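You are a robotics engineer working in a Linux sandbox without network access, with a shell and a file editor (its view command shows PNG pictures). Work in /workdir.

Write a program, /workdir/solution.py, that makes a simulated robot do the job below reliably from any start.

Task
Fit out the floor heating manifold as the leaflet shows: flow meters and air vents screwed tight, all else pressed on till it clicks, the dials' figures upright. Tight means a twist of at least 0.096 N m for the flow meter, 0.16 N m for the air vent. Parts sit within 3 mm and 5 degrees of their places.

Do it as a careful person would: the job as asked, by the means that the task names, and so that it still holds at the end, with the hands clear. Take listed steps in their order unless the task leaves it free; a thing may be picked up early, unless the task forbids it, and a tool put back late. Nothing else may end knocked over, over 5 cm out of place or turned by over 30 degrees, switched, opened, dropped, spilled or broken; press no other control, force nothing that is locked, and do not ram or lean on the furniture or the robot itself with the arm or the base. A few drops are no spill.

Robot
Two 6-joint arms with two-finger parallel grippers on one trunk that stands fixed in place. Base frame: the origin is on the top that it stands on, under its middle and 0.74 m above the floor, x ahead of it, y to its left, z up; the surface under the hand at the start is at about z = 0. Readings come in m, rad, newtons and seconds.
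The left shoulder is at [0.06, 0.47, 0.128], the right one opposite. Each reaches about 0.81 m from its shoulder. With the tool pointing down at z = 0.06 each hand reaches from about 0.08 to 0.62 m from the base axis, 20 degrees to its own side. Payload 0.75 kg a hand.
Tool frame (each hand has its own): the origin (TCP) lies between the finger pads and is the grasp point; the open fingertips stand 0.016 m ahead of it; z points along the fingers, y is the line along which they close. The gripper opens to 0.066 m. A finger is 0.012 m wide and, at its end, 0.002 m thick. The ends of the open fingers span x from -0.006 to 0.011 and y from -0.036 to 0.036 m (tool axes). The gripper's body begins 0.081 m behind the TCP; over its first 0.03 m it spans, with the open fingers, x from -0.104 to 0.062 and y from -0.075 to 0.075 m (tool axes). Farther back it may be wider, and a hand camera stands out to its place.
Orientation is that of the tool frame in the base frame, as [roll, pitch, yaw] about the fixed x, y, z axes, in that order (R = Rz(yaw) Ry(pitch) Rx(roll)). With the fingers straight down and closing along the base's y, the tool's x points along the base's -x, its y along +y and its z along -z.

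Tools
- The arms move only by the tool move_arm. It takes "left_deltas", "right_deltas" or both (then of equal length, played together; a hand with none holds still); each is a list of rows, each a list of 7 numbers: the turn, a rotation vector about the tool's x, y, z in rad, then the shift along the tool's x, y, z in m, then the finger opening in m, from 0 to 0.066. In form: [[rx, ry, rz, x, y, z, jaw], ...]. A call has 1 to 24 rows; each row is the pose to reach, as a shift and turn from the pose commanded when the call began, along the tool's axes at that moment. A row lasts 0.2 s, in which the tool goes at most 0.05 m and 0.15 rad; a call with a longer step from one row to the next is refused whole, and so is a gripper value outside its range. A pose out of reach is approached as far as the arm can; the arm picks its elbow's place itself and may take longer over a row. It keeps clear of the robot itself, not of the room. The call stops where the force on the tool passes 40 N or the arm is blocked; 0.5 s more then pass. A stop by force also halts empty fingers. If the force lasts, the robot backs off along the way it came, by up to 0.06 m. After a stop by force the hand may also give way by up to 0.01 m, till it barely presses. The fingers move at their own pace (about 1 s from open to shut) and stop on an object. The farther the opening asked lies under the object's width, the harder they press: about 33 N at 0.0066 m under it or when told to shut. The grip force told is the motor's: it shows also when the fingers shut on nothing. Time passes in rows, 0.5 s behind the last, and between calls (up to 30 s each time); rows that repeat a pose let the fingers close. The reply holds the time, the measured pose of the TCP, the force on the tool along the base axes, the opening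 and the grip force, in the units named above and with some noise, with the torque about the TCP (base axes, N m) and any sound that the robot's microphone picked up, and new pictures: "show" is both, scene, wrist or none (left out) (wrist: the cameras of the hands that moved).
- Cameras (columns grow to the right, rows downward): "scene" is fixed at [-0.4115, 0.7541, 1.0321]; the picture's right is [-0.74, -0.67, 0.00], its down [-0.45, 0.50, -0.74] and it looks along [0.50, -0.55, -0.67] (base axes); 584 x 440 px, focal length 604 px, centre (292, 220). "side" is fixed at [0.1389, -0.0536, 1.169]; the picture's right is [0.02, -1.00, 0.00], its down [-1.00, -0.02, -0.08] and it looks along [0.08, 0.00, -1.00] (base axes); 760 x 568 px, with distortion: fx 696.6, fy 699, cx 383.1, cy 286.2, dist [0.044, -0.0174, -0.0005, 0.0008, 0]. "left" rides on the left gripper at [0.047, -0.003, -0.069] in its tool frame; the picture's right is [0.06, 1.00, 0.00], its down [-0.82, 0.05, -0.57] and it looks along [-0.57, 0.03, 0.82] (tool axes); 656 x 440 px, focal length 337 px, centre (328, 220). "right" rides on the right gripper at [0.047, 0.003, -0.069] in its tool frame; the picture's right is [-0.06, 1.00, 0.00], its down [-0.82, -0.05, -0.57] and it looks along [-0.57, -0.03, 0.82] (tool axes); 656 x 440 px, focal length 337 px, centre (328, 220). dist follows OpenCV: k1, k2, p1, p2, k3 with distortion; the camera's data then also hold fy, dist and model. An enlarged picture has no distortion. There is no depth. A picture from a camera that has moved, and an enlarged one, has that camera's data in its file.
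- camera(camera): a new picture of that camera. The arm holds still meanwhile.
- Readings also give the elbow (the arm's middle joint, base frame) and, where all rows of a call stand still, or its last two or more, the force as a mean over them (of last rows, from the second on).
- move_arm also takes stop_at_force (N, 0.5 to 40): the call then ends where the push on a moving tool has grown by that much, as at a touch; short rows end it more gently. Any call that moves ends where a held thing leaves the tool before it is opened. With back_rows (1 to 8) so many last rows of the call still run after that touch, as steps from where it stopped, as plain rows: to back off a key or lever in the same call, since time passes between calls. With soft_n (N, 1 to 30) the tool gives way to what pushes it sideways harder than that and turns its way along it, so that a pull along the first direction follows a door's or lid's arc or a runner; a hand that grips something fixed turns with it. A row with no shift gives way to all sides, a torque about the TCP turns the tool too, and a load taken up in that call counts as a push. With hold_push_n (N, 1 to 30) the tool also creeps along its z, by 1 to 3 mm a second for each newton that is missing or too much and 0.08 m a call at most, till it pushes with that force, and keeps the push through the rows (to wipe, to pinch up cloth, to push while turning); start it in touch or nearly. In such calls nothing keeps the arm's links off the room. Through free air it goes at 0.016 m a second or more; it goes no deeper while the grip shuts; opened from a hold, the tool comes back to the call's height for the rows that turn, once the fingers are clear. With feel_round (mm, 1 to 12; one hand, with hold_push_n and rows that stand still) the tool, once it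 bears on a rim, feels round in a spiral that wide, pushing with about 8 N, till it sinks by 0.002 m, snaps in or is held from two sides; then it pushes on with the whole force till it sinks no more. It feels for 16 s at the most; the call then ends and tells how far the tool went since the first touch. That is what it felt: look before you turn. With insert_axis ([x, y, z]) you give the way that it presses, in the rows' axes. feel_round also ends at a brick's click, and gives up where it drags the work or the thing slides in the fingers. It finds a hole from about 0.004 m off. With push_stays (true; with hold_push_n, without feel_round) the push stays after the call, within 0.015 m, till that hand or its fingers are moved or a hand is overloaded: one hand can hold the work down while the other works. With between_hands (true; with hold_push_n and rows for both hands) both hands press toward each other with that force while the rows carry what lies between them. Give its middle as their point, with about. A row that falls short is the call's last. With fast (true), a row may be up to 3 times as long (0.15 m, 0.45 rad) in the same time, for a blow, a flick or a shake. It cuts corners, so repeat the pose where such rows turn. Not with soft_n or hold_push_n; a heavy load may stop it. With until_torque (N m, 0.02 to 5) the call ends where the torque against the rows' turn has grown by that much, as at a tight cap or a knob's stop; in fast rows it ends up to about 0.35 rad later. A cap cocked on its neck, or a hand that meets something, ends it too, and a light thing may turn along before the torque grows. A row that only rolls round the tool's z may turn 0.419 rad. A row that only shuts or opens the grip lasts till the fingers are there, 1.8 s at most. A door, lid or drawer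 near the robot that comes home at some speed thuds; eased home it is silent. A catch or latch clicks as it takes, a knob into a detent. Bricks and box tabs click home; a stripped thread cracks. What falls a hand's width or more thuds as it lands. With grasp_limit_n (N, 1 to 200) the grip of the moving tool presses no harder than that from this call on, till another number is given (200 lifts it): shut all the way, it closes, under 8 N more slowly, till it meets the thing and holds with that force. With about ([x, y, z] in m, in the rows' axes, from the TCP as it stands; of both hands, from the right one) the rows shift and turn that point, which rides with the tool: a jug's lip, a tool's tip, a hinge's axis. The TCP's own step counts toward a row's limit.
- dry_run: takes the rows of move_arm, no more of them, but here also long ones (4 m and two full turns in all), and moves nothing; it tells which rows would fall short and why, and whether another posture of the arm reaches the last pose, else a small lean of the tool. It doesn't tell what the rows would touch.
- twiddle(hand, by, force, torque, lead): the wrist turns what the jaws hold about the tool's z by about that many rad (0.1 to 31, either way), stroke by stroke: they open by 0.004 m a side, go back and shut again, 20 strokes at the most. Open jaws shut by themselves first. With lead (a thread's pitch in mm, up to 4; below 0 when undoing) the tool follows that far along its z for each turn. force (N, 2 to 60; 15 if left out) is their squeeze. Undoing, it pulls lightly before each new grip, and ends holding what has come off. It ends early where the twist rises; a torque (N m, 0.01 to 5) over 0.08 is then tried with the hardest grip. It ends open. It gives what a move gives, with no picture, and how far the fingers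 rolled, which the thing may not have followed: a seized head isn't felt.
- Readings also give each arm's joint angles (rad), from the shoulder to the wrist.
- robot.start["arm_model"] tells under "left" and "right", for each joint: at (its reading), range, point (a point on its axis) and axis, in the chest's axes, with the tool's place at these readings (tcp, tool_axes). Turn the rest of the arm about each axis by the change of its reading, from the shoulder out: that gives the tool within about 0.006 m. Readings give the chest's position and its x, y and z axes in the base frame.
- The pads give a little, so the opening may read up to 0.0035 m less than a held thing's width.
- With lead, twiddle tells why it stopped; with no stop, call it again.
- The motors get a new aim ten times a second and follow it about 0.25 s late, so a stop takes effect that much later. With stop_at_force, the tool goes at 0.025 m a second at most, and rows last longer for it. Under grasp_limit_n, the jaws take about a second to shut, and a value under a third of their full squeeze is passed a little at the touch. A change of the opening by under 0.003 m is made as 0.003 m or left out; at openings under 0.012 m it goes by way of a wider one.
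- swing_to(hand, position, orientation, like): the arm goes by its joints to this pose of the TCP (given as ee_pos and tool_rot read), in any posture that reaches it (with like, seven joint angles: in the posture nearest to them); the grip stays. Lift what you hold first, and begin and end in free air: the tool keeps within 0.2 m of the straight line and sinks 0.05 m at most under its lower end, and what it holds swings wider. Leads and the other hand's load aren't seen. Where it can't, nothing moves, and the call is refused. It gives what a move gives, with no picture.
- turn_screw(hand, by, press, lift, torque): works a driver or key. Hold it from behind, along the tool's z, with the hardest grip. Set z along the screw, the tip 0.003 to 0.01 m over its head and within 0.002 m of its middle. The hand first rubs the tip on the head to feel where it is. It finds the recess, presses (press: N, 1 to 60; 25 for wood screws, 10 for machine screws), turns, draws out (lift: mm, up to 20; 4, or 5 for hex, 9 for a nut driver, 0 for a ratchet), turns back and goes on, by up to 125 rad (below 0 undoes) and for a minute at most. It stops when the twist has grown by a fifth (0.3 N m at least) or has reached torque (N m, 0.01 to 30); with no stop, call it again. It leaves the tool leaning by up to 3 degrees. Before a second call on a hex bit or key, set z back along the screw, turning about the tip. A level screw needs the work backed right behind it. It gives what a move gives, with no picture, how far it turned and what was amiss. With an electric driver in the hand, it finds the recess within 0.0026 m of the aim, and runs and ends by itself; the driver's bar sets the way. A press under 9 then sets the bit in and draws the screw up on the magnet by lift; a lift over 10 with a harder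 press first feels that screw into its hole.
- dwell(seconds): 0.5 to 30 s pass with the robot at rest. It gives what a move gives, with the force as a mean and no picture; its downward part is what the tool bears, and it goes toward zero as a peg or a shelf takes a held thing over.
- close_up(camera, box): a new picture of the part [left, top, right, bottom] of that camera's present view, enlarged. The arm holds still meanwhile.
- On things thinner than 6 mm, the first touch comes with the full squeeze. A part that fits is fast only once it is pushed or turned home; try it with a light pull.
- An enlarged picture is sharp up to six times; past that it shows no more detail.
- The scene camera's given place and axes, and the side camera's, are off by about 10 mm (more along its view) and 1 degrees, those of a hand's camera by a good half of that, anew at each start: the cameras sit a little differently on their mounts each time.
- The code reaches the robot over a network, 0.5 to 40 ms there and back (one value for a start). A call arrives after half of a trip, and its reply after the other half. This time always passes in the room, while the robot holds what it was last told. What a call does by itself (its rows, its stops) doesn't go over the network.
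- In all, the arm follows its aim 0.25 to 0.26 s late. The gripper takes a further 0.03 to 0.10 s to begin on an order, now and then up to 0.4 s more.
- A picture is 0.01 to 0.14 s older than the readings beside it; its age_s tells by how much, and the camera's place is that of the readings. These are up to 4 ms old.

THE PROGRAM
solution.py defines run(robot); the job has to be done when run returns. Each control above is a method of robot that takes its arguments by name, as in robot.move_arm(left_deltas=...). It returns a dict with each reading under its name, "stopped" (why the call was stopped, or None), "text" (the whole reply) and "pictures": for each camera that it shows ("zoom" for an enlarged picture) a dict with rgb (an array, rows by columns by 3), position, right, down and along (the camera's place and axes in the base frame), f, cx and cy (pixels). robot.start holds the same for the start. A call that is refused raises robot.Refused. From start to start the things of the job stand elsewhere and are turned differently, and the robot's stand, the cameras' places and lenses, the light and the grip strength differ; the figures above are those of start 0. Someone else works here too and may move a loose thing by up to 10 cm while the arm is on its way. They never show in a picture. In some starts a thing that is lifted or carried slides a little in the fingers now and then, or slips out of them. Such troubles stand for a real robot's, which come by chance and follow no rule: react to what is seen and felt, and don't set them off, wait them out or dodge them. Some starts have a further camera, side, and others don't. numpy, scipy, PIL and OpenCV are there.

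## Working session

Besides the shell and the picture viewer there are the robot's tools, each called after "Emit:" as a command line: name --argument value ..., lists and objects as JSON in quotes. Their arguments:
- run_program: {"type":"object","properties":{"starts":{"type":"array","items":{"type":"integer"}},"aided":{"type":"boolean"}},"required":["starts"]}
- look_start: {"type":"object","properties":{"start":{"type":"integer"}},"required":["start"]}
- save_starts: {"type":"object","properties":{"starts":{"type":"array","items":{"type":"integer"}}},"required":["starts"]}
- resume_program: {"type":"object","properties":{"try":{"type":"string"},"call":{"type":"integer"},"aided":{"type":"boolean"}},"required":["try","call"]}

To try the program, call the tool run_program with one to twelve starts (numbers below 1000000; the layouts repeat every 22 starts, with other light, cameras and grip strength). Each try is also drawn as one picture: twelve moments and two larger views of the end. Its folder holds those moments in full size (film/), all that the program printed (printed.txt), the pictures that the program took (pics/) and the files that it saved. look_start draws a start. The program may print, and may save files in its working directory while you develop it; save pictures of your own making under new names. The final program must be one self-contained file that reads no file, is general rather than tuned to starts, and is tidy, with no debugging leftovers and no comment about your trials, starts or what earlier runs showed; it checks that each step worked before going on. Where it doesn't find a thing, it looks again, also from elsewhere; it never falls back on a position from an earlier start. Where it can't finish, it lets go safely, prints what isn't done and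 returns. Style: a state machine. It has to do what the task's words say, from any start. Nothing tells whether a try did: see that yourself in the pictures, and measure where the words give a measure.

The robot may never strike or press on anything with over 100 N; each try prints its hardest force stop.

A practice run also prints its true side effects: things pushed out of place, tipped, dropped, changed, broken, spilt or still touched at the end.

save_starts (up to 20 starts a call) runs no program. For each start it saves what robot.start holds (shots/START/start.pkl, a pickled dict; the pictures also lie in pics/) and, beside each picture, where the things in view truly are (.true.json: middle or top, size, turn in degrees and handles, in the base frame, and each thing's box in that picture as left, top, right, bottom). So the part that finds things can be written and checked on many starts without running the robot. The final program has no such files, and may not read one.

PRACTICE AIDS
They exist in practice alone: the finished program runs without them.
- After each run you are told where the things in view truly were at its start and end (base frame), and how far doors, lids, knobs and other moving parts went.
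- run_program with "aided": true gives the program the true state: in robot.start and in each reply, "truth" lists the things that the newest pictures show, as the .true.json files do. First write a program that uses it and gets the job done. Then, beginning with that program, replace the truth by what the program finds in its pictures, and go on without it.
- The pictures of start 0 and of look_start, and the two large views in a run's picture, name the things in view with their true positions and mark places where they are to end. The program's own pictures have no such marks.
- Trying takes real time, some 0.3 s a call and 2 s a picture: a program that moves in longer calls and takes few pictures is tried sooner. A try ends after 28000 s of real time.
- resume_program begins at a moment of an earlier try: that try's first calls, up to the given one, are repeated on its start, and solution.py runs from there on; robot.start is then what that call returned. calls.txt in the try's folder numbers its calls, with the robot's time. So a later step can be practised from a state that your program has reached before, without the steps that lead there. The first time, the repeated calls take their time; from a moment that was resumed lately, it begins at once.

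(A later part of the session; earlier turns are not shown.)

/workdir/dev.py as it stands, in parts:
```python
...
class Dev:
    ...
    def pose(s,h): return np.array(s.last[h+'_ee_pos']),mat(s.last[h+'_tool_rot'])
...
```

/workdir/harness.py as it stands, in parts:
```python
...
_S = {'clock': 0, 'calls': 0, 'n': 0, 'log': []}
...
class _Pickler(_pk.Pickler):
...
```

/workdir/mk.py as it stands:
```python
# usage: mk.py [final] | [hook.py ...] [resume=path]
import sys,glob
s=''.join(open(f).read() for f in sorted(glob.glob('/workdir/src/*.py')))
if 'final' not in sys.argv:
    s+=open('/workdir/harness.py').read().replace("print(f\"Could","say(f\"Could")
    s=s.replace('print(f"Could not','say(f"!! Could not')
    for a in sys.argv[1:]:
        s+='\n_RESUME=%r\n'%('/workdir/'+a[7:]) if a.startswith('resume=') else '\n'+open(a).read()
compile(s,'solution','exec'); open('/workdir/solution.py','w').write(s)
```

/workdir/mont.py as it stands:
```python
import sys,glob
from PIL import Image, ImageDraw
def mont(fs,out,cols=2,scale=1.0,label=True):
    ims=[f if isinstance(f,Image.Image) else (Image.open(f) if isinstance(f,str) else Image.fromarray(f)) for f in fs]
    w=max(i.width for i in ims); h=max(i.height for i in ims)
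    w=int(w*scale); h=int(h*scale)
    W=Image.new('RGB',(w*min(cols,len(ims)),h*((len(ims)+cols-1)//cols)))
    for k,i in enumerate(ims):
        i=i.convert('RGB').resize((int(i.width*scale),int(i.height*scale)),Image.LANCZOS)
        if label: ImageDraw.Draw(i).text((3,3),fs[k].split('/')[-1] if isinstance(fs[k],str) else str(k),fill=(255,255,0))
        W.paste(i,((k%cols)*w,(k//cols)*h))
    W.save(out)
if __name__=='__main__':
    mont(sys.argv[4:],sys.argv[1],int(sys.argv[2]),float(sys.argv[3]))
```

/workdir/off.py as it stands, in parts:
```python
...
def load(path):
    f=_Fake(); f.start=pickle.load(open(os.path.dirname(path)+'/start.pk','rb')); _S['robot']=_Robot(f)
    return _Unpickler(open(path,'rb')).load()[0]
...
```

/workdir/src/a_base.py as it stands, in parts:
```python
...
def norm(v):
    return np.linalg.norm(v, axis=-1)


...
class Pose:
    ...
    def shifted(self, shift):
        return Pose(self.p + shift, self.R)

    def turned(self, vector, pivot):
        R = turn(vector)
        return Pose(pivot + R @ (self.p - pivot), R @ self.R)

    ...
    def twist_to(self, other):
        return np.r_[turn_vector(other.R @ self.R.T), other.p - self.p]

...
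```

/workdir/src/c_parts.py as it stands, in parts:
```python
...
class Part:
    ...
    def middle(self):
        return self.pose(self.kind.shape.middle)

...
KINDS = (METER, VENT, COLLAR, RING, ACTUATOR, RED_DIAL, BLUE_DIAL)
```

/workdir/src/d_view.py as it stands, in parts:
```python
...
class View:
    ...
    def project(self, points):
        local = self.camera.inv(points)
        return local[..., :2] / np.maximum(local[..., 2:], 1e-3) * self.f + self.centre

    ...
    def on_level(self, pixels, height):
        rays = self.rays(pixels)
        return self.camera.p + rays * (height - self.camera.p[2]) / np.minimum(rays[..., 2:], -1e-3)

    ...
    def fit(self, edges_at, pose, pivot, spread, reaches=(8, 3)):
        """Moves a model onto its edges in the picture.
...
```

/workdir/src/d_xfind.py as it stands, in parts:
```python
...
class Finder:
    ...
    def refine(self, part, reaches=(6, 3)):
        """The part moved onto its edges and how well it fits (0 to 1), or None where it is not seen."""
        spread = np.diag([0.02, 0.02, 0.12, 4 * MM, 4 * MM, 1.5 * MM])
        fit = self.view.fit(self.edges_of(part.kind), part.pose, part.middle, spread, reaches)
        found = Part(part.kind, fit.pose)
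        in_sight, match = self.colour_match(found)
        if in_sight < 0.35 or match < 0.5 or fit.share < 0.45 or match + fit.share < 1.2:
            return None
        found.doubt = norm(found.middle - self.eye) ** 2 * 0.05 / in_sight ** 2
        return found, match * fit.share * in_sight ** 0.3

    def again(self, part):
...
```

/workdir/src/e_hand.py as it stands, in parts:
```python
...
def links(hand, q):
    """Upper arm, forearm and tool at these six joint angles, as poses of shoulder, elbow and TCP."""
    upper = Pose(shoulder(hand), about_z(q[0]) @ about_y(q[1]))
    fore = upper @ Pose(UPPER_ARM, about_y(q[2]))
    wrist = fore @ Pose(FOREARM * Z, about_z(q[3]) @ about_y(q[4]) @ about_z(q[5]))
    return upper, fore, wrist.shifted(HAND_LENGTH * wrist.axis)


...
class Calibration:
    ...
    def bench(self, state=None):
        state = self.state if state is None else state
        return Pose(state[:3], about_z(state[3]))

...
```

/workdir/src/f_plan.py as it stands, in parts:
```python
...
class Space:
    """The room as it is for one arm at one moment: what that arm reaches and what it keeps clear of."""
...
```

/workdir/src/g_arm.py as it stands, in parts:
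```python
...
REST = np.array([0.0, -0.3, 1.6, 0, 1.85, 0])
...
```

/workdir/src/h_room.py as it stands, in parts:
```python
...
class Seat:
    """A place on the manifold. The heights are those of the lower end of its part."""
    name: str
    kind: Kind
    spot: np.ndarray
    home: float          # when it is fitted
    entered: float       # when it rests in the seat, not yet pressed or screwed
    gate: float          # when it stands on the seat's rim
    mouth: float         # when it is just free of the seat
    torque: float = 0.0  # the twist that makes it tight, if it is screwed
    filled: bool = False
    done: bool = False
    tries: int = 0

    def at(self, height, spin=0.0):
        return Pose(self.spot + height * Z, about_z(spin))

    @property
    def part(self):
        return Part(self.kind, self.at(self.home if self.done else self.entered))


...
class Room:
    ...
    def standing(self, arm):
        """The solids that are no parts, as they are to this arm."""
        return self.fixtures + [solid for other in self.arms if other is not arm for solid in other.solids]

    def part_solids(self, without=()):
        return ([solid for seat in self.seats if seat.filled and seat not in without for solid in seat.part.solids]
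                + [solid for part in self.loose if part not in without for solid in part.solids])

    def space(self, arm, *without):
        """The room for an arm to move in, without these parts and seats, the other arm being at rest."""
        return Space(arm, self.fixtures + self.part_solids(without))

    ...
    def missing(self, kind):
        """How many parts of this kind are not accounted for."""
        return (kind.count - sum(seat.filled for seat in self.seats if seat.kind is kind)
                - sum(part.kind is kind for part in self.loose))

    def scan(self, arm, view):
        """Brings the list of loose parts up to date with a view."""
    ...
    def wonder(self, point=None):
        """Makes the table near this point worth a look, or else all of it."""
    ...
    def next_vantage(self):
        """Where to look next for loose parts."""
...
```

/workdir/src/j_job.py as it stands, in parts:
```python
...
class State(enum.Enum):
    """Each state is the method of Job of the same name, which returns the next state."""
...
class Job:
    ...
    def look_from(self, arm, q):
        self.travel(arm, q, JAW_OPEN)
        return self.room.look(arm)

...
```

View /workdir/v/a.png

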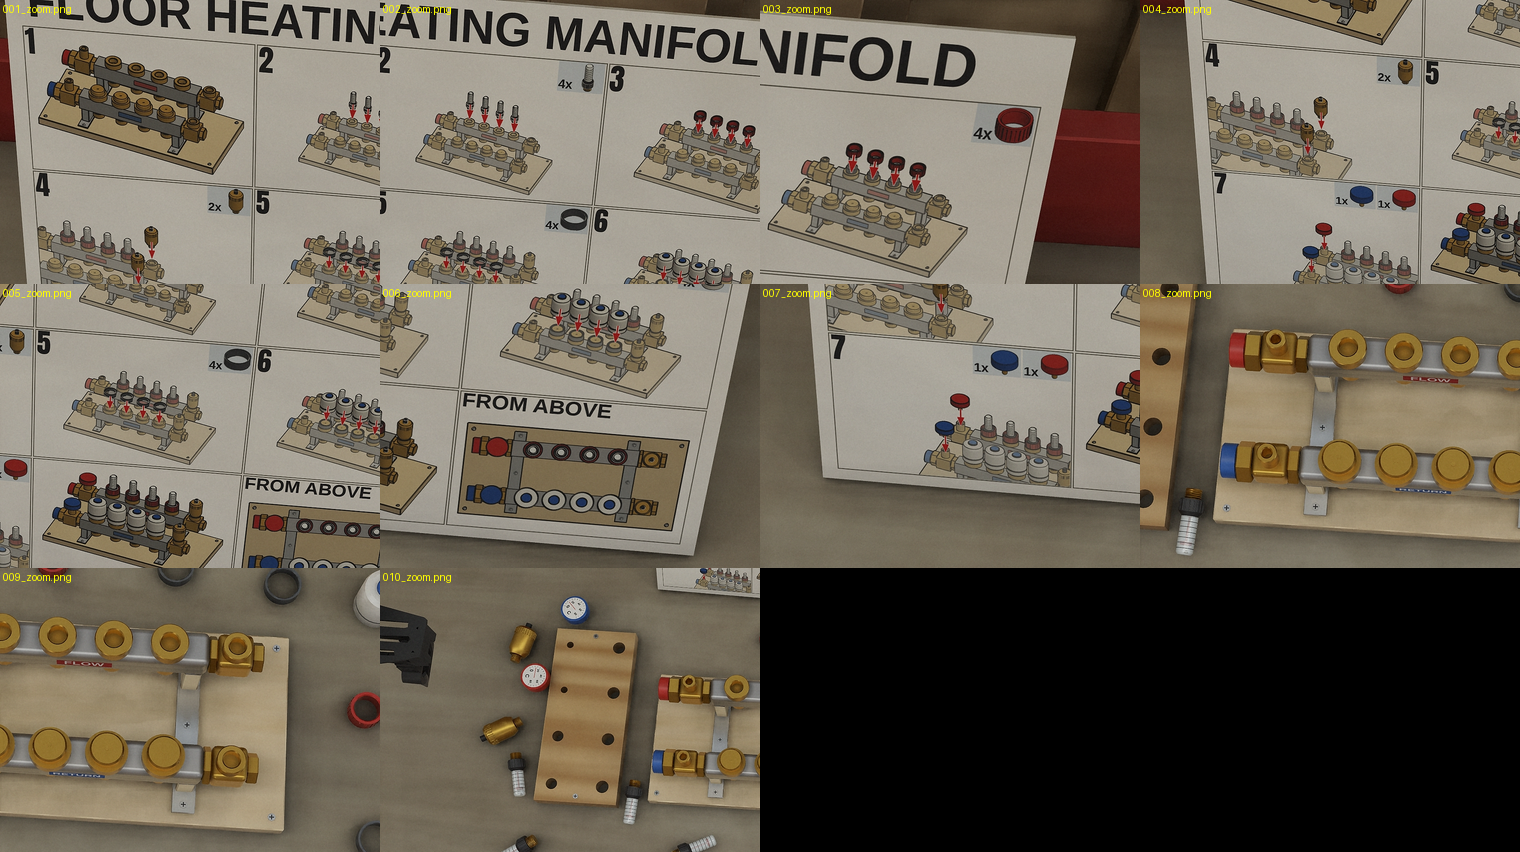

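```bash
cd /workdir && cat > ed.py <<'E'
def sub(f,a,b,n=1):
    f='/workdir/src/'+f if not f.startswith('/') else f
    s=open(f).read(); assert a in s,(f,a); open(f,'w').write(s.replace(a,b,n))
def between(f,a,b,new):
    f='/workdir/src/'+f if not f.startswith('/') else f
    s=open(f).read(); i=s.index(a); j=s.index(b,i+1) if b else len(s); open(f,'w').write(s[:i]+new+s[j:])
E
python3 - <<'E'
from ed import *
sub('d_xfind.py','''        found.doubt = norm(found.middle - self.eye) ** 2 * 0.05 / in_sight ** 2
        return found, match * fit.share * in_sight ** 0.3
''','''        middle = self.view.on_level(self.view.project(found.middle), part.middle[2])
        lying = part.pose.turned(part.pose.twist_to(fit.pose)[2] * Z, part.middle).shifted(middle - part.middle)
        return Part(part.kind, lying, norm(middle - self.eye) ** 2 * 0.05 / in_sight ** 2), match * fit.share * in_sight ** 0.3
''')
sub('h_room.py','''        return Space(arm, self.fixtures + self.part_solids(without))''','''        resting = [solid for other in self.arms if other is not arm for solid in other.solids(REST)]
        return Space(arm, self.fixtures + resting + self.part_solids(without))''')
sub('h_room.py','for solid in other.solids]','for solid in other.solids(other.q)]')
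sub('g_arm.py','''    @property
    def solids(self):
        upper, fore, tool = (self.calibration.bench().inv @ link for link in links(self.hand, self.q))''','''    def solids(self, q):
        upper, fore, tool = (self.calibration.bench().inv @ link for link in links(self.hand, q))''')
E
cat > h_survey.py <<'E'
def _HOOK(job,state,nxt):
    if nxt is State.PLAN:
        room=job.room
        for k in range(14):
            if not any(room.missing(kind)>0 for kind in KINDS): break
            if room.interest.sum()<15: room.wonder()
            v=room.next_vantage()
            if v: room.scan(v[0],job.look_from(*v))
        with open('world.pk','wb') as f: _Pickler(f).dump((job,nxt,_S['calls']))
        return State.END
    return nxt
E
python3 mk.py h_survey.py
```

```text
(no output)
```

Emit:
run_program --starts '[0,1,2,3,4,5,6,7,8,9,10]' --aided true

```text
start 0: the program ran to its end; ended at 86 s after 41 calls; force stops 0; side effects: none; picture: runs/019_start0/film.png
truly, at the start (base frame, m): flow meter middle [0.203, 0.189, 0.011], turned 111.0 degrees; locking collar middle [0.432, -0.198, 0.008], turned -36.0 degrees; adapter ring middle [0.2, -0.521, 0.006], turned 142.0 degrees; valve actuator middle [0.314, -0.332, 0.026], turned -107.0 degrees; flow meter middle [0.39, 0.144, 0.011], turned 7.0 degrees; locking collar middle [0.022, -0.325, 0.008], turned 106.0 degrees; adapter ring middle [0.473, -0.265, 0.006], turned -71.0 degrees; valve actuator middle [0.088, -0.099, 0.026], turned -144.0 degrees; flow meter middle [0.126, 0.033, 0.011], turned 94.0 degrees; locking collar middle [0.114, -0.199, 0.008], turned -94.0 degrees; adapter ring middle [0.236, -0.414, 0.006], turned -52.0 degrees; valve actuator middle [0.514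, -0.378, 0.026], turned -165.0 degrees; flow meter middle [0.397, 0.083, 0.011], turned -25.0 degrees; locking collar middle [0.301, -0.264, 0.008], turned 27.0 degrees; adapter ring middle [0.159, -0.309, 0.006], turned -172.0 degrees; valve actuator middle [0.345, -0.5, 0.026], turned -139.0 degrees
truly, at the end (base frame, m): flow meter middle [0.203, 0.189, 0.011], turned 111.0 degrees; locking collar middle [0.432, -0.198, 0.008], turned -36.0 degrees; adapter ring middle [0.2, -0.521, 0.006], turned 142.0 degrees; valve actuator middle [0.314, -0.332, 0.026], turned -107.0 degrees; flow meter middle [0.39, 0.144, 0.011], turned 7.0 degrees; locking collar middle [0.022, -0.325, 0.008], turned 106.0 degrees; adapter ring middle [0.473, -0.265, 0.006], turned -71.0 degrees; valve actuator middle [0.088, -0.099, 0.026], turned -144.0 degrees; flow meter middle [0.126, 0.033, 0.011], turned 94.0 degrees; locking collar middle [0.114, -0.199, 0.008], turned -94.0 degrees; adapter ring middle [0.236, -0.414, 0.006], turned -52.0 degrees; valve actuator middle [0.514, -0.378, 0.026], turned -165.0 degrees; flow meter middle [0.397, 0.083, 0.011], turned -25.0 degrees; locking collar middle [0.301, -0.264, 0.008], turned 27.0 degrees; adapter ring middle [0.159, -0.309, 0.006], turned -172.0 degrees; valve actuator middle [0.345, -0.5, 0.026], turned -139.0 degrees

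start 1: the program ran to its end; ended at 44 s after 23 calls; force stops 0; side effects: none; picture: runs/019_start1/film.png
truly, at the start (base frame, m): flow meter middle [0.208, 0.054, 0.011], turned 27.0 degrees; locking collar middle [0.294, -0.419, 0.008], turned -175.0 degrees; adapter ring middle [0.183, -0.308, 0.006], turned -134.0 degrees; valve actuator middle [0.242, -0.482, 0.026], turned 159.0 degrees; flow meter middle [0.268, 0.148, 0.011], turned 107.0 degrees; locking collar middle [0.395, -0.342, 0.008], turned 36.0 degrees; adapter ring middle [0.269, -0.353, 0.006], turned -12.0 degrees; valve actuator middle [0.616, -0.455, 0.026], turned -79.0 degrees; flow meter middle [0.189, 0.303, 0.011], turned 53.0 degrees; locking collar middle [0.529, -0.031, 0.008], turned 175.0 degrees; adapter ring middle [0.518, -0.259, 0.006], turned -95.0 degrees; valve actuator middle [0.504, -0.352, 0.026], turned 89.0 degrees; flow meter middle [0.297, 0.315, 0.011], turned 122.0 degrees; locking collar middle [0.357, -0.461, 0.008], turned -79.0 degrees; adapter ring middle [0.53, -0.153, 0.006], turned 29.0 degrees; valve actuator middle [0.501, -0.471, 0.026], turned 105.0 degrees
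truly, at the end (base frame, m): flow meter middle [0.208, 0.054, 0.011], turned 27.0 degrees; locking collar middle [0.294, -0.419, 0.008], turned -175.0 degrees; adapter ring middle [0.183, -0.308, 0.006], turned -134.0 degrees; valve actuator middle [0.242, -0.482, 0.026], turned 159.0 degrees; flow meter middle [0.268, 0.148, 0.011], turned 107.0 degrees; locking collar middle [0.395, -0.342, 0.008], turned 36.0 degrees; adapter ring middle [0.269, -0.353, 0.006], turned -12.0 degrees; valve actuator middle [0.616, -0.455, 0.026], turned -79.0 degrees; flow meter middle [0.189, 0.303, 0.011], turned 53.0 degrees; locking collar middle [0.529, -0.031, 0.008], turned 175.0 degrees; adapter ring middle [0.518, -0.259, 0.006], turned -95.0 degrees; valve actuator middle [0.504, -0.352, 0.026], turned 89.0 degrees; flow meter middle [0.297, 0.315, 0.011], turned 122.0 degrees; locking collar middle [0.357, -0.461, 0.008], turned -79.0 degrees; adapter ring middle [0.53, -0.153, 0.006], turned 29.0 degrees; valve actuator middle [0.501, -0.471, 0.026], turned 105.0 degrees

start 2: the program ran to its end; ended at 16 s after 13 calls; force stops 0; side effects: none; picture: runs/019_start2/film.png
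truly, at the start (base frame, m): flow meter middle [0.232, -0.095, 0.011], turned -168.0 degrees; locking collar middle [0.661, -0.338, 0.008], turned -58.0 degrees; adapter ring middle [0.433, -0.395, 0.006], turned -165.0 degrees; valve actuator middle [0.342, -0.375, 0.026], turned -8.0 degrees; flow meter middle [0.315, 0.272, 0.011], turned 7.0 degrees; locking collar middle [0.492, -0.35, 0.008], turned 171.0 degrees; adapter ring middle [0.257, -0.539, 0.006], turned 29.0 degrees; valve actuator middle [0.177, -0.195, 0.026], turned -150.0 degrees; flow meter middle [0.539, 0.158, 0.011], turned 64.0 degrees; locking collar middle [0.414, -0.468, 0.008], turned 91.0 degrees; adapter ring middle [0.194, -0.337, 0.006], turned -41.0 degrees; valve actuator middle [0.638, -0.409, 0.026], turned 178.0 degrees; flow meter middle [0.51, -0.134, 0.011], turned 76.0 degrees; locking collar middle [0.434, -0.582, 0.008], turned 14.0 degrees; adapter ring middle [0.514, -0.242, 0.006], turned 161.0 degrees; valve actuator middle [0.56, -0.466, 0.026], turned 53.0 degrees
truly, at the end (base frame, m): flow meter middle [0.232, -0.095, 0.011], turned -168.0 degrees; locking collar middle [0.661, -0.338, 0.008], turned -58.0 degrees; adapter ring middle [0.433, -0.395, 0.006], turned -165.0 degrees; valve actuator middle [0.342, -0.375, 0.026], turned -8.0 degrees; flow meter middle [0.315, 0.272, 0.011], turned 7.0 degrees; locking collar middle [0.492, -0.35, 0.008], turned 171.0 degrees; adapter ring middle [0.257, -0.539, 0.006], turned 29.0 degrees; valve actuator middle [0.177, -0.195, 0.026], turned -150.0 degrees; flow meter middle [0.539, 0.158, 0.011], turned 64.0 degrees; locking collar middle [0.414, -0.468, 0.008], turned 91.0 degrees; adapter ring middle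 [0.194, -0.337, 0.006], turned -41.0 degrees; valve actuator middle [0.638, -0.409, 0.026], turned 178.0 degrees; flow meter middle [0.51, -0.134, 0.011], turned 76.0 degrees; locking collar middle [0.434, -0.582, 0.008], turned 14.0 degrees; adapter ring middle [0.514, -0.242, 0.006], turned 161.0 degrees; valve actuator middle [0.56, -0.466, 0.026], turned 53.0 degrees
The manifold was not found.
Not done: flow meter 1, flow meter 2, flow meter 3, flow meter 4, locking collar 1, locking collar 2, locking collar 3, locking collar 4, air vent on the flow bar, air vent on the return bar, adapter ring 1, adapter ring 2, adapter ring 3, adapter ring 4, valve actuator 1, valve actuator 2, valve actuator 3, valve actuator 4, red dial on the flow bar, blue dial on the return bar

start 3: the program ran to its end; ended at 65 s after 32 calls; force stops 0; side effects: none; picture: runs/019_start3/film.png
truly, at the start (base frame, m): flow meter middle [0.44, 0.086, 0.011], turned -13.0 degrees; locking collar middle [0.302, -0.321, 0.008], turned -170.0 degrees; adapter ring middle [0.462, -0.11, 0.006], turned 163.0 degrees; valve actuator middle [0.117, -0.164, 0.026], turned -53.0 degrees; flow meter middle [0.53, 0.269, 0.011], turned -70.0 degrees; locking collar middle [0.259, -0.423, 0.008], turned -54.0 degrees; adapter ring middle [0.1, -0.285, 0.006], turned 122.0 degrees; valve actuator middle [0.321, -0.241, 0.026], turned -123.0 degrees; flow meter middle [0.183, 0.09, 0.011], turned 145.0 degrees; locking collar middle [0.393, -0.286, 0.008], turned 81.0 degrees; adapter ring middle [0.232, -0.255, 0.006], turned 175.0 degrees; valve actuator middle [0.472, -0.318, 0.026], turned -67.0 degrees; flow meter middle [0.506, 0.155, 0.011], turned 97.0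 degrees; locking collar middle [0.461, -0.178, 0.008], turned 91.0 degrees; adapter ring middle [0.521, -0.238, 0.006], turned -70.0 degrees; valve actuator middle [0.477, -0.455, 0.026], turned 76.0 degrees
truly, at the end (base frame, m): flow meter middle [0.44, 0.086, 0.011], turned -13.0 degrees; locking collar middle [0.302, -0.321, 0.008], turned -170.0 degrees; adapter ring middle [0.462, -0.11, 0.006], turned 163.0 degrees; valve actuator middle [0.117, -0.164, 0.026], turned -53.0 degrees; flow meter middle [0.53, 0.269, 0.011], turned -70.0 degrees; locking collar middle [0.259, -0.423, 0.008], turned -54.0 degrees; adapter ring middle [0.1, -0.285, 0.006], turned 122.0 degrees; valve actuator middle [0.321, -0.241, 0.026], turned -123.0 degrees; flow meter middle [0.183, 0.09, 0.011], turned 145.0 degrees; locking collar middle [0.393, -0.286, 0.008], turned 81.0 degrees; adapter ring middle [0.232, -0.255, 0.006], turned 175.0 degrees; valve actuator middle [0.472, -0.318, 0.026], turned -67.0 degrees; flow meter middle [0.506, 0.155, 0.011], turned 97.0 degrees; locking collar middle [0.461, -0.178, 0.008], turned 91.0 degrees; adapter ring middle [0.521, -0.238, 0.006], turned -70.0 degrees; valve actuator middle [0.477, -0.455, 0.026], turned 76.0 degrees

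start 4: the program ran to its end; ended at 57 s after 28 calls; force stops 0; side effects: none; picture: runs/019_start4/film.png
truly, at the start (base frame, m): flow meter middle [0.008, 0.325, 0.011], turned -150.0 degrees; locking collar middle [0.207, -0.458, 0.008], turned 112.0 degrees; adapter ring middle [0.162, -0.191, 0.006], turned -75.0 degrees; valve actuator middle [0.35, -0.322, 0.026], turned -63.0 degrees; flow meter middle [0.191, 0.018, 0.011], turned 177.0 degrees; locking collar middle [0.46, 0.03, 0.008], turned 19.0 degrees; adapter ring middle [0.12, 0.041, 0.006], turned 177.0 degrees; valve actuator middle [0.333, -0.443, 0.026], turned 174.0 degrees; flow meter middle [0.384, 0.238, 0.011], turned -90.0 degrees; locking collar middle [0.41, -0.235, 0.008], turned -85.0 degrees; adapter ring middle [0.494, -0.192, 0.006], turned 160.0 degrees; valve actuator middle [0.652, -0.28, 0.026], turned -14.0 degrees; flow meter middle [0.451, 0.142, 0.011], turned 29.0 degrees; locking collar middle [0.468, -0.086, 0.008], turned 84.0 degrees; adapter ring middle [0.029, -0.169, 0.006], turned 37.0 degrees; valve actuator middle [0.609, -0.374, 0.026], turned 18.0 degrees
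truly, at the end (base frame, m): flow meter middle [0.008, 0.325, 0.011], turned -150.0 degrees; locking collar middle [0.207, -0.458, 0.008], turned 112.0 degrees; adapter ring middle [0.162, -0.191, 0.006], turned -75.0 degrees; valve actuator middle [0.35, -0.322, 0.026], turned -63.0 degrees; flow meter middle [0.191, 0.018, 0.011], turned 177.0 degrees; locking collar middle [0.46, 0.03, 0.008], turned 19.0 degrees; adapter ring middle [0.12, 0.041, 0.006], turned 177.0 degrees; valve actuator middle [0.333, -0.443, 0.026], turned 174.0 degrees; flow meter middle [0.384, 0.238, 0.011], turned -90.0 degrees; locking collar middle [0.41, -0.235, 0.008], turned -85.0 degrees; adapter ring middle [0.494, -0.192, 0.006], turned 160.0 degrees; valve actuator middle [0.652, -0.28, 0.026], turned -14.0 degrees; flow meter middle [0.451, 0.142, 0.011], turned 29.0 degrees; locking collar middle [0.468, -0.086, 0.008], turned 84.0 degrees; adapter ring middle [0.029, -0.169, 0.006], turned 37.0 degrees; valve actuator middle [0.609, -0.374, 0.026], turned 18.0 degrees

start 5: the program ran to its end; ended at 16 s after 13 calls; force stops 0; side effects: none; picture: runs/019_start5/film.png
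truly, at the start (base frame, m): flow meter middle [0.32, 0.3, 0.011], turned 50.0 degrees; locking collar middle [0.273, -0.366, 0.008], turned -102.0 degrees; adapter ring middle [0.202, -0.345, 0.006], turned -108.0 degrees; valve actuator middle [0.313, -0.463, 0.026], turned -121.0 degrees; flow meter middle [0.253, -0.157, 0.019], turned 86.0 degrees; locking collar middle [0.202, -0.519, 0.008], turned 121.0 degrees; adapter ring middle [0.416, -0.41, 0.006], turned -100.0 degrees; valve actuator middle [0.477, -0.523, 0.026], turned 121.0 degrees; flow meter middle [0.582, 0.258, 0.011], turned 30.0 degrees; locking collar middle [0.2, -0.138, 0.008], turned -170.0 degrees; adapter ring middle [0.396, -0.476, 0.006], turned -164.0 degrees; valve actuator middle [0.614, -0.403, 0.026], turned 138.0 degrees; flow meter middle [0.222, -0.067, 0.011], turned -138.0 degrees; locking collar middle [0.5, -0.089, 0.008], turned 142.0 degrees; adapter ring middle [0.366, -0.561, 0.006], turned 52.0 degrees; valve actuator middle [0.514, -0.207, 0.026], turned -102.0 degrees
truly, at the end (base frame, m): flow meter middle [0.32, 0.3, 0.011], turned 50.0 degrees; locking collar middle [0.273, -0.366, 0.008], turned -102.0 degrees; adapter ring middle [0.202, -0.345, 0.006], turned -108.0 degrees; valve actuator middle [0.313, -0.463, 0.026], turned -121.0 degrees; flow meter middle [0.253, -0.157, 0.019], turned 86.0 degrees; locking collar middle [0.202, -0.519, 0.008], turned 121.0 degrees; adapter ring middle [0.416, -0.41, 0.006], turned -100.0 degrees; valve actuator middle [0.477, -0.523, 0.026], turned 121.0 degrees; flow meter middle [0.582, 0.258, 0.011], turned 30.0 degrees; locking collar middle [0.2, -0.138, 0.008], turned -170.0 degrees; adapter ring middle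 [0.396, -0.476, 0.006], turned -164.0 degrees; valve actuator middle [0.614, -0.403, 0.026], turned 138.0 degrees; flow meter middle [0.222, -0.067, 0.011], turned -138.0 degrees; locking collar middle [0.5, -0.089, 0.008], turned 142.0 degrees; adapter ring middle [0.366, -0.561, 0.006], turned 52.0 degrees; valve actuator middle [0.514, -0.207, 0.026], turned -102.0 degrees
The manifold was not found.
Not done: flow meter 1, flow meter 2, flow meter 3, flow meter 4, locking collar 1, locking collar 2, locking collar 3, locking collar 4, air vent on the flow bar, air vent on the return bar, adapter ring 1, adapter ring 2, adapter ring 3, adapter ring 4, valve actuator 1, valve actuator 2, valve actuator 3, valve actuator 4, red dial on the flow bar, blue dial on the return bar

start 6: the program ran to its end; ended at 16 s after 13 calls; force stops 0; side effects: none; picture: runs/019_start6/film.png
truly, at the start (base frame, m): flow meter middle [0.198, 0.059, 0.011], turned -73.0 degrees; locking collar middle [0.196, -0.082, 0.008], turned -175.0 degrees; adapter ring middle [0.514, -0.287, 0.006], turned -108.0 degrees; valve actuator middle [0.314, -0.457, 0.026], turned 151.0 degrees; flow meter middle [0.28, 0.091, 0.011], turned -132.0 degrees; locking collar middle [0.239, -0.486, 0.008], turned -177.0 degrees; adapter ring middle [0.138, -0.24, 0.006], turned -70.0 degrees; valve actuator middle [0.41, -0.52, 0.026], turned 173.0 degrees; flow meter middle [0.502, -0.152, 0.011], turned 7.0 degrees; locking collar middle [0.479, -0.578, 0.008], turned 178.0 degrees; adapter ring middle [0.507, -0.35, 0.006], turned -32.0 degrees; valve actuator middle [0.188, -0.567, 0.026], turned 81.0 degrees; flow meter middle [0.527, 0.244, 0.011], turned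 57.0 degrees; locking collar middle [0.592, -0.426, 0.008], turned -6.0 degrees; adapter ring middle [0.207, -0.375, 0.006], turned 25.0 degrees; valve actuator middle [0.408, -0.404, 0.026], turned 147.0 degrees
truly, at the end (base frame, m): flow meter middle [0.198, 0.059, 0.011], turned -73.0 degrees; locking collar middle [0.196, -0.082, 0.008], turned -175.0 degrees; adapter ring middle [0.514, -0.287, 0.006], turned -108.0 degrees; valve actuator middle [0.314, -0.457, 0.026], turned 151.0 degrees; flow meter middle [0.28, 0.091, 0.011], turned -132.0 degrees; locking collar middle [0.239, -0.486, 0.008], turned -177.0 degrees; adapter ring middle [0.138, -0.24, 0.006], turned -70.0 degrees; valve actuator middle [0.41, -0.52, 0.026], turned 173.0 degrees; flow meter middle [0.502, -0.152, 0.011], turned 7.0 degrees; locking collar middle [0.479, -0.578, 0.008], turned 178.0 degrees; adapter ring middle [0.507, -0.35, 0.006], turned -32.0 degrees; valve actuator middle [0.188, -0.567, 0.026], turned 81.0 degrees; flow meter middle [0.527, 0.244, 0.011], turned 57.0 degrees; locking collar middle [0.592, -0.426, 0.008], turned -6.0 degrees; adapter ring middle [0.207, -0.375, 0.006], turned 25.0 degrees; valve actuator middle [0.408, -0.404, 0.026], turned 147.0 degrees
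The manifold was not found.
Not done: flow meter 1, flow meter 2, flow meter 3, flow meter 4, locking collar 1, locking collar 2, locking collar 3, locking collar 4, air vent on the flow bar, air vent on the return bar, adapter ring 1, adapter ring 2, adapter ring 3, adapter ring 4, valve actuator 1, valve actuator 2, valve actuator 3, valve actuator 4, red dial on the flow bar, blue dial on the return bar

start 7: the program ran to its end; ended at 18 s after 13 calls; force stops 0; side effects: none; picture: runs/019_start7/film.png
truly, at the start (base frame, m): flow meter middle [0.228, -0.087, 0.011], turned -130.0 degrees; locking collar middle [0.214, -0.153, 0.008], turned -24.0 degrees; adapter ring middle [0.622, -0.378, 0.006], turned -105.0 degrees; valve actuator middle [0.532, -0.297, 0.026], turned 72.0 degrees; flow meter middle [0.541, 0.084, 0.011], turned 41.0 degrees; locking collar middle [0.473, -0.424, 0.008], turned -32.0 degrees; adapter ring middle [0.569, -0.539, 0.006], turned 166.0 degrees; valve actuator middle [0.372, -0.391, 0.026], turned -31.0 degrees; flow meter middle [0.399, 0.301, 0.011], turned 151.0 degrees; locking collar middle [0.505, -0.171, 0.008], turned -58.0 degrees; adapter ring middle [0.204, -0.465, 0.006], turned 69.0 degrees; valve actuator middle [0.294, -0.405, 0.026], turned 79.0 degrees; flow meter middle [0.235, 0.149, 0.011], turned 125.0 degrees; locking collar middle [0.223, -0.213, 0.008], turned 7.0 degrees; adapter ring middle [0.472, -0.52, 0.006], turned 178.0 degrees; valve actuator middle [0.354, -0.559, 0.026], turned -58.0 degrees
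truly, at the end (base frame, m): flow meter middle [0.228, -0.087, 0.011], turned -130.0 degrees; locking collar middle [0.214, -0.153, 0.008], turned -24.0 degrees; adapter ring middle [0.622, -0.378, 0.006], turned -105.0 degrees; valve actuator middle [0.532, -0.297, 0.026], turned 72.0 degrees; flow meter middle [0.541, 0.084, 0.011], turned 41.0 degrees; locking collar middle [0.473, -0.424, 0.008], turned -32.0 degrees; adapter ring middle [0.569, -0.539, 0.006], turned 166.0 degrees; valve actuator middle [0.372, -0.391, 0.026], turned -31.0 degrees; flow meter middle [0.399, 0.301, 0.011], turned 151.0 degrees; locking collar middle [0.505, -0.171, 0.008], turned -58.0 degrees; adapter ring middle [0.204, -0.465, 0.006], turned 69.0 degrees; valve actuator middle [0.294, -0.405, 0.026], turned 79.0 degrees; flow meter middle [0.235, 0.149, 0.011], turned 125.0 degrees; locking collar middle [0.223, -0.213, 0.008], turned 7.0 degrees; adapter ring middle [0.472, -0.52, 0.006], turned 178.0 degrees; valve actuator middle [0.354, -0.559, 0.026], turned -58.0 degrees
The manifold was not found.
Not done: flow meter 1, flow meter 2, flow meter 3, flow meter 4, locking collar 1, locking collar 2, locking collar 3, locking collar 4, air vent on the flow bar, air vent on the return bar, adapter ring 1, adapter ring 2, adapter ring 3, adapter ring 4, valve actuator 1, valve actuator 2, valve actuator 3, valve actuator 4, red dial on the flow bar, blue dial on the return bar

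start 8: the program ran to its end; ended at 114 s after 55 calls; force stops 0; side effects: none; picture: runs/019_start8/film.png
truly, at the start (base frame, m): flow meter middle [0.238, 0.311, 0.011], turned 151.0 degrees; locking collar middle [0.114, -0.184, 0.008], turned -118.0 degrees; adapter ring middle [0.185, -0.155, 0.006], turned 154.0 degrees; valve actuator middle [0.146, -0.337, 0.026], turned -67.0 degrees; flow meter middle [0.41, 0.203, 0.011], turned 66.0 degrees; locking collar middle [0.337, -0.435, 0.008], turned 175.0 degrees; adapter ring middle [0.155, 0.047, 0.006], turned -176.0 degrees; valve actuator middle [0.439, -0.435, 0.026], turned 141.0 degrees; flow meter middle [0.256, -0.016, 0.02], turned -153.0 degrees; locking collar middle [0.549, -0.089, 0.008], turned 109.0 degrees; adapter ring middle [0.326, -0.37, 0.006], turned 19.0 degrees; valve actuator middle [0.537, -0.24, 0.026], turned -180.0 degrees; flow meter middle [0.544, 0.359, 0.011], turned 16.0 degrees; locking collar middle [0.305, -0.289, 0.008], turned 35.0 degrees; adapter ring middle [0.192, -0.233, 0.006], turned 155.0 degrees; valve actuator middle [0.452, -0.322, 0.026], turned -47.0 degrees
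truly, at the end (base frame, m): flow meter middle [0.238, 0.311, 0.011], turned 151.0 degrees; locking collar middle [0.114, -0.184, 0.008], turned -118.0 degrees; adapter ring middle [0.185, -0.155, 0.006], turned 154.0 degrees; valve actuator middle [0.146, -0.337, 0.026], turned -67.0 degrees; flow meter middle [0.41, 0.203, 0.011], turned 66.0 degrees; locking collar middle [0.337, -0.435, 0.008], turned 175.0 degrees; adapter ring middle [0.155, 0.047, 0.006], turned -176.0 degrees; valve actuator middle [0.439, -0.435, 0.026], turned 141.0 degrees; flow meter middle [0.256, -0.016, 0.02], turned -153.0 degrees; locking collar middle [0.549, -0.089, 0.008], turned 109.0 degrees; adapter ring middle [0.326, -0.37, 0.006], turned 19.0 degrees; valve actuator middle [0.537, -0.24, 0.026], turned -180.0 degrees; flow meter middle [0.544, 0.359, 0.011], turned 16.0 degrees; locking collar middle [0.305, -0.289, 0.008], turned 35.0 degrees; adapter ring middle [0.192, -0.233, 0.006], turned 155.0 degrees; valve actuator middle [0.452, -0.322, 0.026], turned -47.0 degrees

start 9: the program ran to its end; ended at 17 s after 13 calls; force stops 0; side effects: none; picture: runs/019_start9/film.png
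truly, at the start (base frame, m): flow meter middle [0.221, -0.057, 0.011], turned 166.0 degrees; locking collar middle [0.507, -0.102, 0.008], turned -175.0 degrees; adapter ring middle [0.422, -0.517, 0.006], turned 33.0 degrees; valve actuator middle [0.411, -0.388, 0.026], turned -23.0 degrees; flow meter middle [0.526, 0.309, 0.011], turned 163.0 degrees; locking collar middle [0.512, -0.376, 0.008], turned 30.0 degrees; adapter ring middle [0.293, -0.507, 0.006], turned 34.0 degrees; valve actuator middle [0.654, -0.443, 0.026], turned -141.0 degrees; flow meter middle [0.231, -0.014, 0.011], turned -81.0 degrees; locking collar middle [0.53, -0.178, 0.008], turned 152.0 degrees; adapter ring middle [0.225, -0.523, 0.006], turned -107.0 degrees; valve actuator middle [0.113, -0.299, 0.026], turned 46.0 degrees; flow meter middle [0.221, 0.267, 0.011], turned 103.0 degrees; locking collar middle [0.339, -0.445, 0.008], turned -160.0 degrees; adapter ring middle [0.546, -0.238, 0.006], turned -8.0 degrees; valve actuator middle [0.508, -0.3, 0.026], turned -97.0 degrees
truly, at the end (base frame, m): flow meter middle [0.221, -0.057, 0.011], turned 166.0 degrees; locking collar middle [0.507, -0.102, 0.008], turned -175.0 degrees; adapter ring middle [0.422, -0.517, 0.006], turned 33.0 degrees; valve actuator middle [0.411, -0.388, 0.026], turned -23.0 degrees; flow meter middle [0.526, 0.309, 0.011], turned 163.0 degrees; locking collar middle [0.512, -0.376, 0.008], turned 30.0 degrees; adapter ring middle [0.293, -0.507, 0.006], turned 34.0 degrees; valve actuator middle [0.654, -0.443, 0.026], turned -141.0 degrees; flow meter middle [0.231, -0.014, 0.011], turned -81.0 degrees; locking collar middle [0.53, -0.178, 0.008], turned 152.0 degrees; adapter ring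 middle [0.225, -0.523, 0.006], turned -107.0 degrees; valve actuator middle [0.113, -0.299, 0.026], turned 46.0 degrees; flow meter middle [0.221, 0.267, 0.011], turned 103.0 degrees; locking collar middle [0.339, -0.445, 0.008], turned -160.0 degrees; adapter ring middle [0.546, -0.238, 0.006], turned -8.0 degrees; valve actuator middle [0.508, -0.3, 0.026], turned -97.0 degrees
The manifold was not found.
Not done: flow meter 1, flow meter 2, flow meter 3, flow meter 4, locking collar 1, locking collar 2, locking collar 3, locking collar 4, air vent on the flow bar, air vent on the return bar, adapter ring 1, adapter ring 2, adapter ring 3, adapter ring 4, valve actuator 1, valve actuator 2, valve actuator 3, valve actuator 4, red dial on the flow bar, blue dial on the return bar

start 10: the program ran to its end; ended at 17 s after 13 calls; force stops 0; side effects: none; picture: runs/019_start10/film.png
truly, at the start (base frame, m): flow meter middle [0.166, -0.031, 0.011], turned 95.0 degrees; locking collar middle [0.24, -0.124, 0.008], turned -43.0 degrees; adapter ring middle [0.108, -0.284, 0.006], turned -54.0 degrees; valve actuator middle [0.397, -0.479, 0.026], turned -145.0 degrees; flow meter middle [0.535, -0.035, 0.011], turned 17.0 degrees; locking collar middle [0.215, -0.009, 0.008], turned -165.0 degrees; adapter ring middle [0.277, -0.639, 0.006], turned 70.0 degrees; valve actuator middle [0.365, -0.613, 0.026], turned -157.0 degrees; flow meter middle [0.351, 0.275, 0.011], turned 107.0 degrees; locking collar middle [0.514, -0.169, 0.008], turned -96.0 degrees; adapter ring middle [0.309, -0.402, 0.006], turned 113.0 degrees; valve actuator middle [0.51, -0.419, 0.026], turned 133.0 degrees; flow meter middle [0.398, 0.301, 0.011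], turned 52.0 degrees; locking collar middle [0.467, -0.344, 0.008], turned -70.0 degrees; adapter ring middle [0.47, -0.56, 0.006], turned -134.0 degrees; valve actuator middle [0.678, -0.497, 0.026], turned 107.0 degrees
truly, at the end (base frame, m): flow meter middle [0.166, -0.031, 0.011], turned 95.0 degrees; locking collar middle [0.24, -0.124, 0.008], turned -43.0 degrees; adapter ring middle [0.108, -0.284, 0.006], turned -54.0 degrees; valve actuator middle [0.397, -0.479, 0.026], turned -145.0 degrees; flow meter middle [0.535, -0.035, 0.011], turned 17.0 degrees; locking collar middle [0.215, -0.009, 0.008], turned -165.0 degrees; adapter ring middle [0.277, -0.639, 0.006], turned 70.0 degrees; valve actuator middle [0.365, -0.613, 0.026], turned -157.0 degrees; flow meter middle [0.351, 0.275, 0.011], turned 107.0 degrees; locking collar middle [0.514, -0.169, 0.008], turned -96.0 degrees; adapter ring middle [0.309, -0.402, 0.006], turned 113.0 degrees; valve actuator middle [0.51, -0.419, 0.026], turned 133.0 degrees; flow meter middle [0.398, 0.301, 0.011], turned 52.0 degrees; locking collar middle [0.467, -0.344, 0.008], turned -70.0 degrees; adapter ring middle [0.47, -0.56, 0.006], turned -134.0 degrees; valve actuator middle [0.678, -0.497, 0.026], turned 107.0 degrees
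The manifold was not found.
Not done: flow meter 1, flow meter 2, flow meter 3, flow meter 4, locking collar 1, locking collar 2, locking collar 3, locking collar 4, air vent on the flow bar, air vent on the return bar, adapter ring 1, adapter ring 2, adapter ring 3, adapter ring 4, valve actuator 1, valve actuator 2, valve actuator 3, valve actuator 4, red dial on the flow bar, blue dial on the return bar
```

```bash
cd /workdir; for d in runs/019*; do echo $d $(grep -c scan $d/dev.txt) $(grep scan $d/dev.txt | tail -1 | cut -c1-60) $(grep -c '!' $d/dev.txt) $(tail -1 $d/dev.txt | sed 's/.*cpu/cpu/'); done
```

```text
runs/019_start0 15 86 #41 {'troute': 0, 'tfollow': 0, 'tlook': 3, 'tscan': 32, 0 cpu 38
runs/019_start1 10 44 #23 {'troute': 0, 'tfollow': 0, 'tlook': 1, 'tscan': 15, 0 cpu 18
runs/019_start10 0 0 cpu 1
runs/019_start2 0 0 cpu 1
runs/019_start3 13 65 #32 {'troute': 0, 'tfollow': 0, 'tlook': 1, 'tscan': 23, 0 cpu 27
runs/019_start4 11 57 #28 {'troute': 0, 'tfollow': 0, 'tlook': 1, 'tscan': 20, 0 cpu 23
runs/019_start5 0 0 cpu 1
runs/019_start6 0 0 cpu 1
runs/019_start7 0 0 cpu 1
runs/019_start8 21 114 #55 {'troute': 0, 'tfollow': 0, 'tlook': 2, 'tscan': 41, 0 cpu 47
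runs/019_start9 0 0 cpu 1
```

```bash
cd /workdir && cat runs/019_start2/dev.txt runs/019_start5/dev.txt; cat runs/019_start1/dev.txt | head -12 | cut -c1-100; python3 mont.py v/a.png 5 .5 $(ls runs/019_start2/pics/*right.png | tail -5) $(ls runs/019_start9/pics/*right.png | tail -5)
```

```text
0 #0 LOCATE 
5 #5     look r 0.90 873 [ -0.7   0.3   1.2  35.4 -71.8   0.3]
7 #7     look r 0.84 565 [ 0.2  0.2  0.1  0.3 -0.1  0.6]
10 #9     look r 0.80 245 [ 0.   0.  -0.1 -0.4 -0.6  0. ]
14 #12     look l 0.84 979 [ 2.8 -2.6  0.6  9.   4.6 -2.4]
14 #12 FINISH 
16 #13 {'troute': 0, 'tfollow': 0, 'tlook': 1} cpu 1
0 #0 LOCATE 
5 #5     look r 0.88 922 [ -0.4   3.7  -2.5  25.8 -80.8  -5.7]
7 #7     look r 0.82 591 [ 0.6  0.1 -0.3  1.6  1.6  1.7]
10 #9     look r 0.76 241 [ 0.   0.  -0.3  0.1 -0.4 -0. ]
14 #12     look l 0.85 985 [ -0.6  -0.4  -0.1 -15.1   2.4   1.6]
14 #12 FINISH 
16 #13 {'troute': 0, 'tfollow': 0, 'tlook': 1} cpu 1
0 #0 LOCATE 
5 #5     look r 0.89 732 [ 5.7  0.5  0.7 22.8  2.5  5.9]
7 #7     look r 0.80 589 [ 0.5 -0.3  0.1  3.5 -2.8 -1.2]
9 #9     look r 0.81 251 [-0.   0.  -0.3 -0.9 -0.8  0.3]
14 #12     look l 0.91 814 [0.  0.  1.6 7.7 8.8 0.2]
16 #14     look l 0.76 474 [-0.4 -0.2 -0.   1.1  0.  -0.4]
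19 #16     look l 0.86 362 [ 0.2 -0.   0.5  0.4  2.3  0.4]
19 #16     scan missing [3, 2, 2, 3, 3, 1, 1] interest 998 + ['valve actuator [ 141. -282.   26.] ti
19 #16     scan missing [2, 2, 2, 3, 3, 1, 1] interest 928 + ['flow meter [-97. 218.  11.] tilt 96 d
19 #16     scan missing [2, 2, 0, 2, 2, 1, 1] interest 852 + ['locking collar [ -74. -350.    8.] ti
19 #16     scan missing [2, 2, 0, 2, 2, 1, 0] interest 819 + ['blue dial [188. 333.  15.] tilt 0 d36
19 #16     scan missing [2, 2, 0, 1, 2, 1, 0] interest 790 + ['adapter ring [-183. -239.    6.] tilt
```

View /workdir/v/a.png

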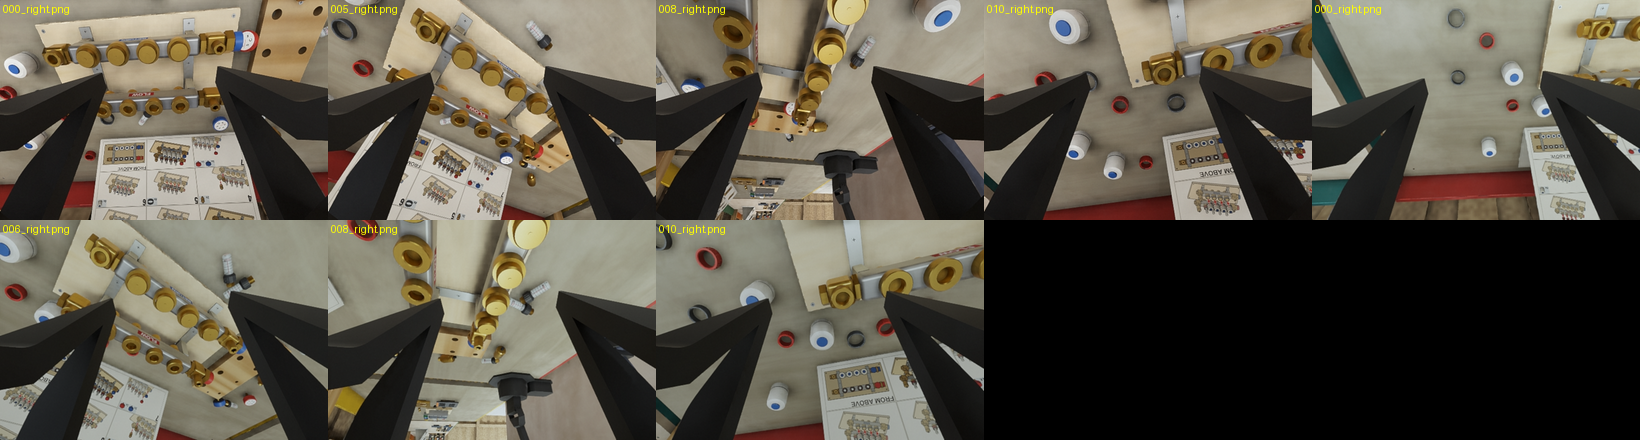

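```bash
cd /workdir && python3 - <<'E'
import json
from PIL import Image
from mont import mont
out=[]
for s in range(22):
    T=json.load(open(f'shots/{s}/pics/000_scene.true.json'))['things']
    for t in T:
        if t['tilt'] not in (0,96) or t['centre'][2] not in (.011,.008,.006,.026): print(s,t)
import os
for s in range(22):
    f=next((f'shots/{k}/pics/000_side.png' for k in (s,s+22) if os.path.exists(f'shots/{k}/pics/000_side.png')),None)
    if f: out.append(Image.open(f).crop((90,70,490,400)))
    else: out.append(Image.open(f'shots/{s}/pics/000_scene.png').crop((90,70,490,400)))
mont(out[:12],'v/a.png',4,1.2); mont(out[12:],'v/b.png',4,1.2)
E
```

```text
5 {'name': 'flow meter', 'centre': [0.253, -0.157, 0.019], 'size': [0.024, 0.024, 0.062], 'yaw': 86.0, 'tilt': 68, 'foot_top_z': [-0.008, 0.046], 'box': [248, 233, 270, 250]}
8 {'name': 'flow meter', 'centre': [0.256, -0.016, 0.02], 'size': [0.024, 0.024, 0.062], 'yaw': -153.0, 'tilt': 65, 'foot_top_z': [-0.008, 0.047], 'box': [341, 235, 361, 260]}
14 {'name': 'flow meter', 'centre': [0.246, -0.18, 0.017], 'size': [0.024, 0.024, 0.062], 'yaw': 132.0, 'tilt': 73, 'foot_top_z': [-0.005, 0.04], 'box': [266, 259, 274, 282]}
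```

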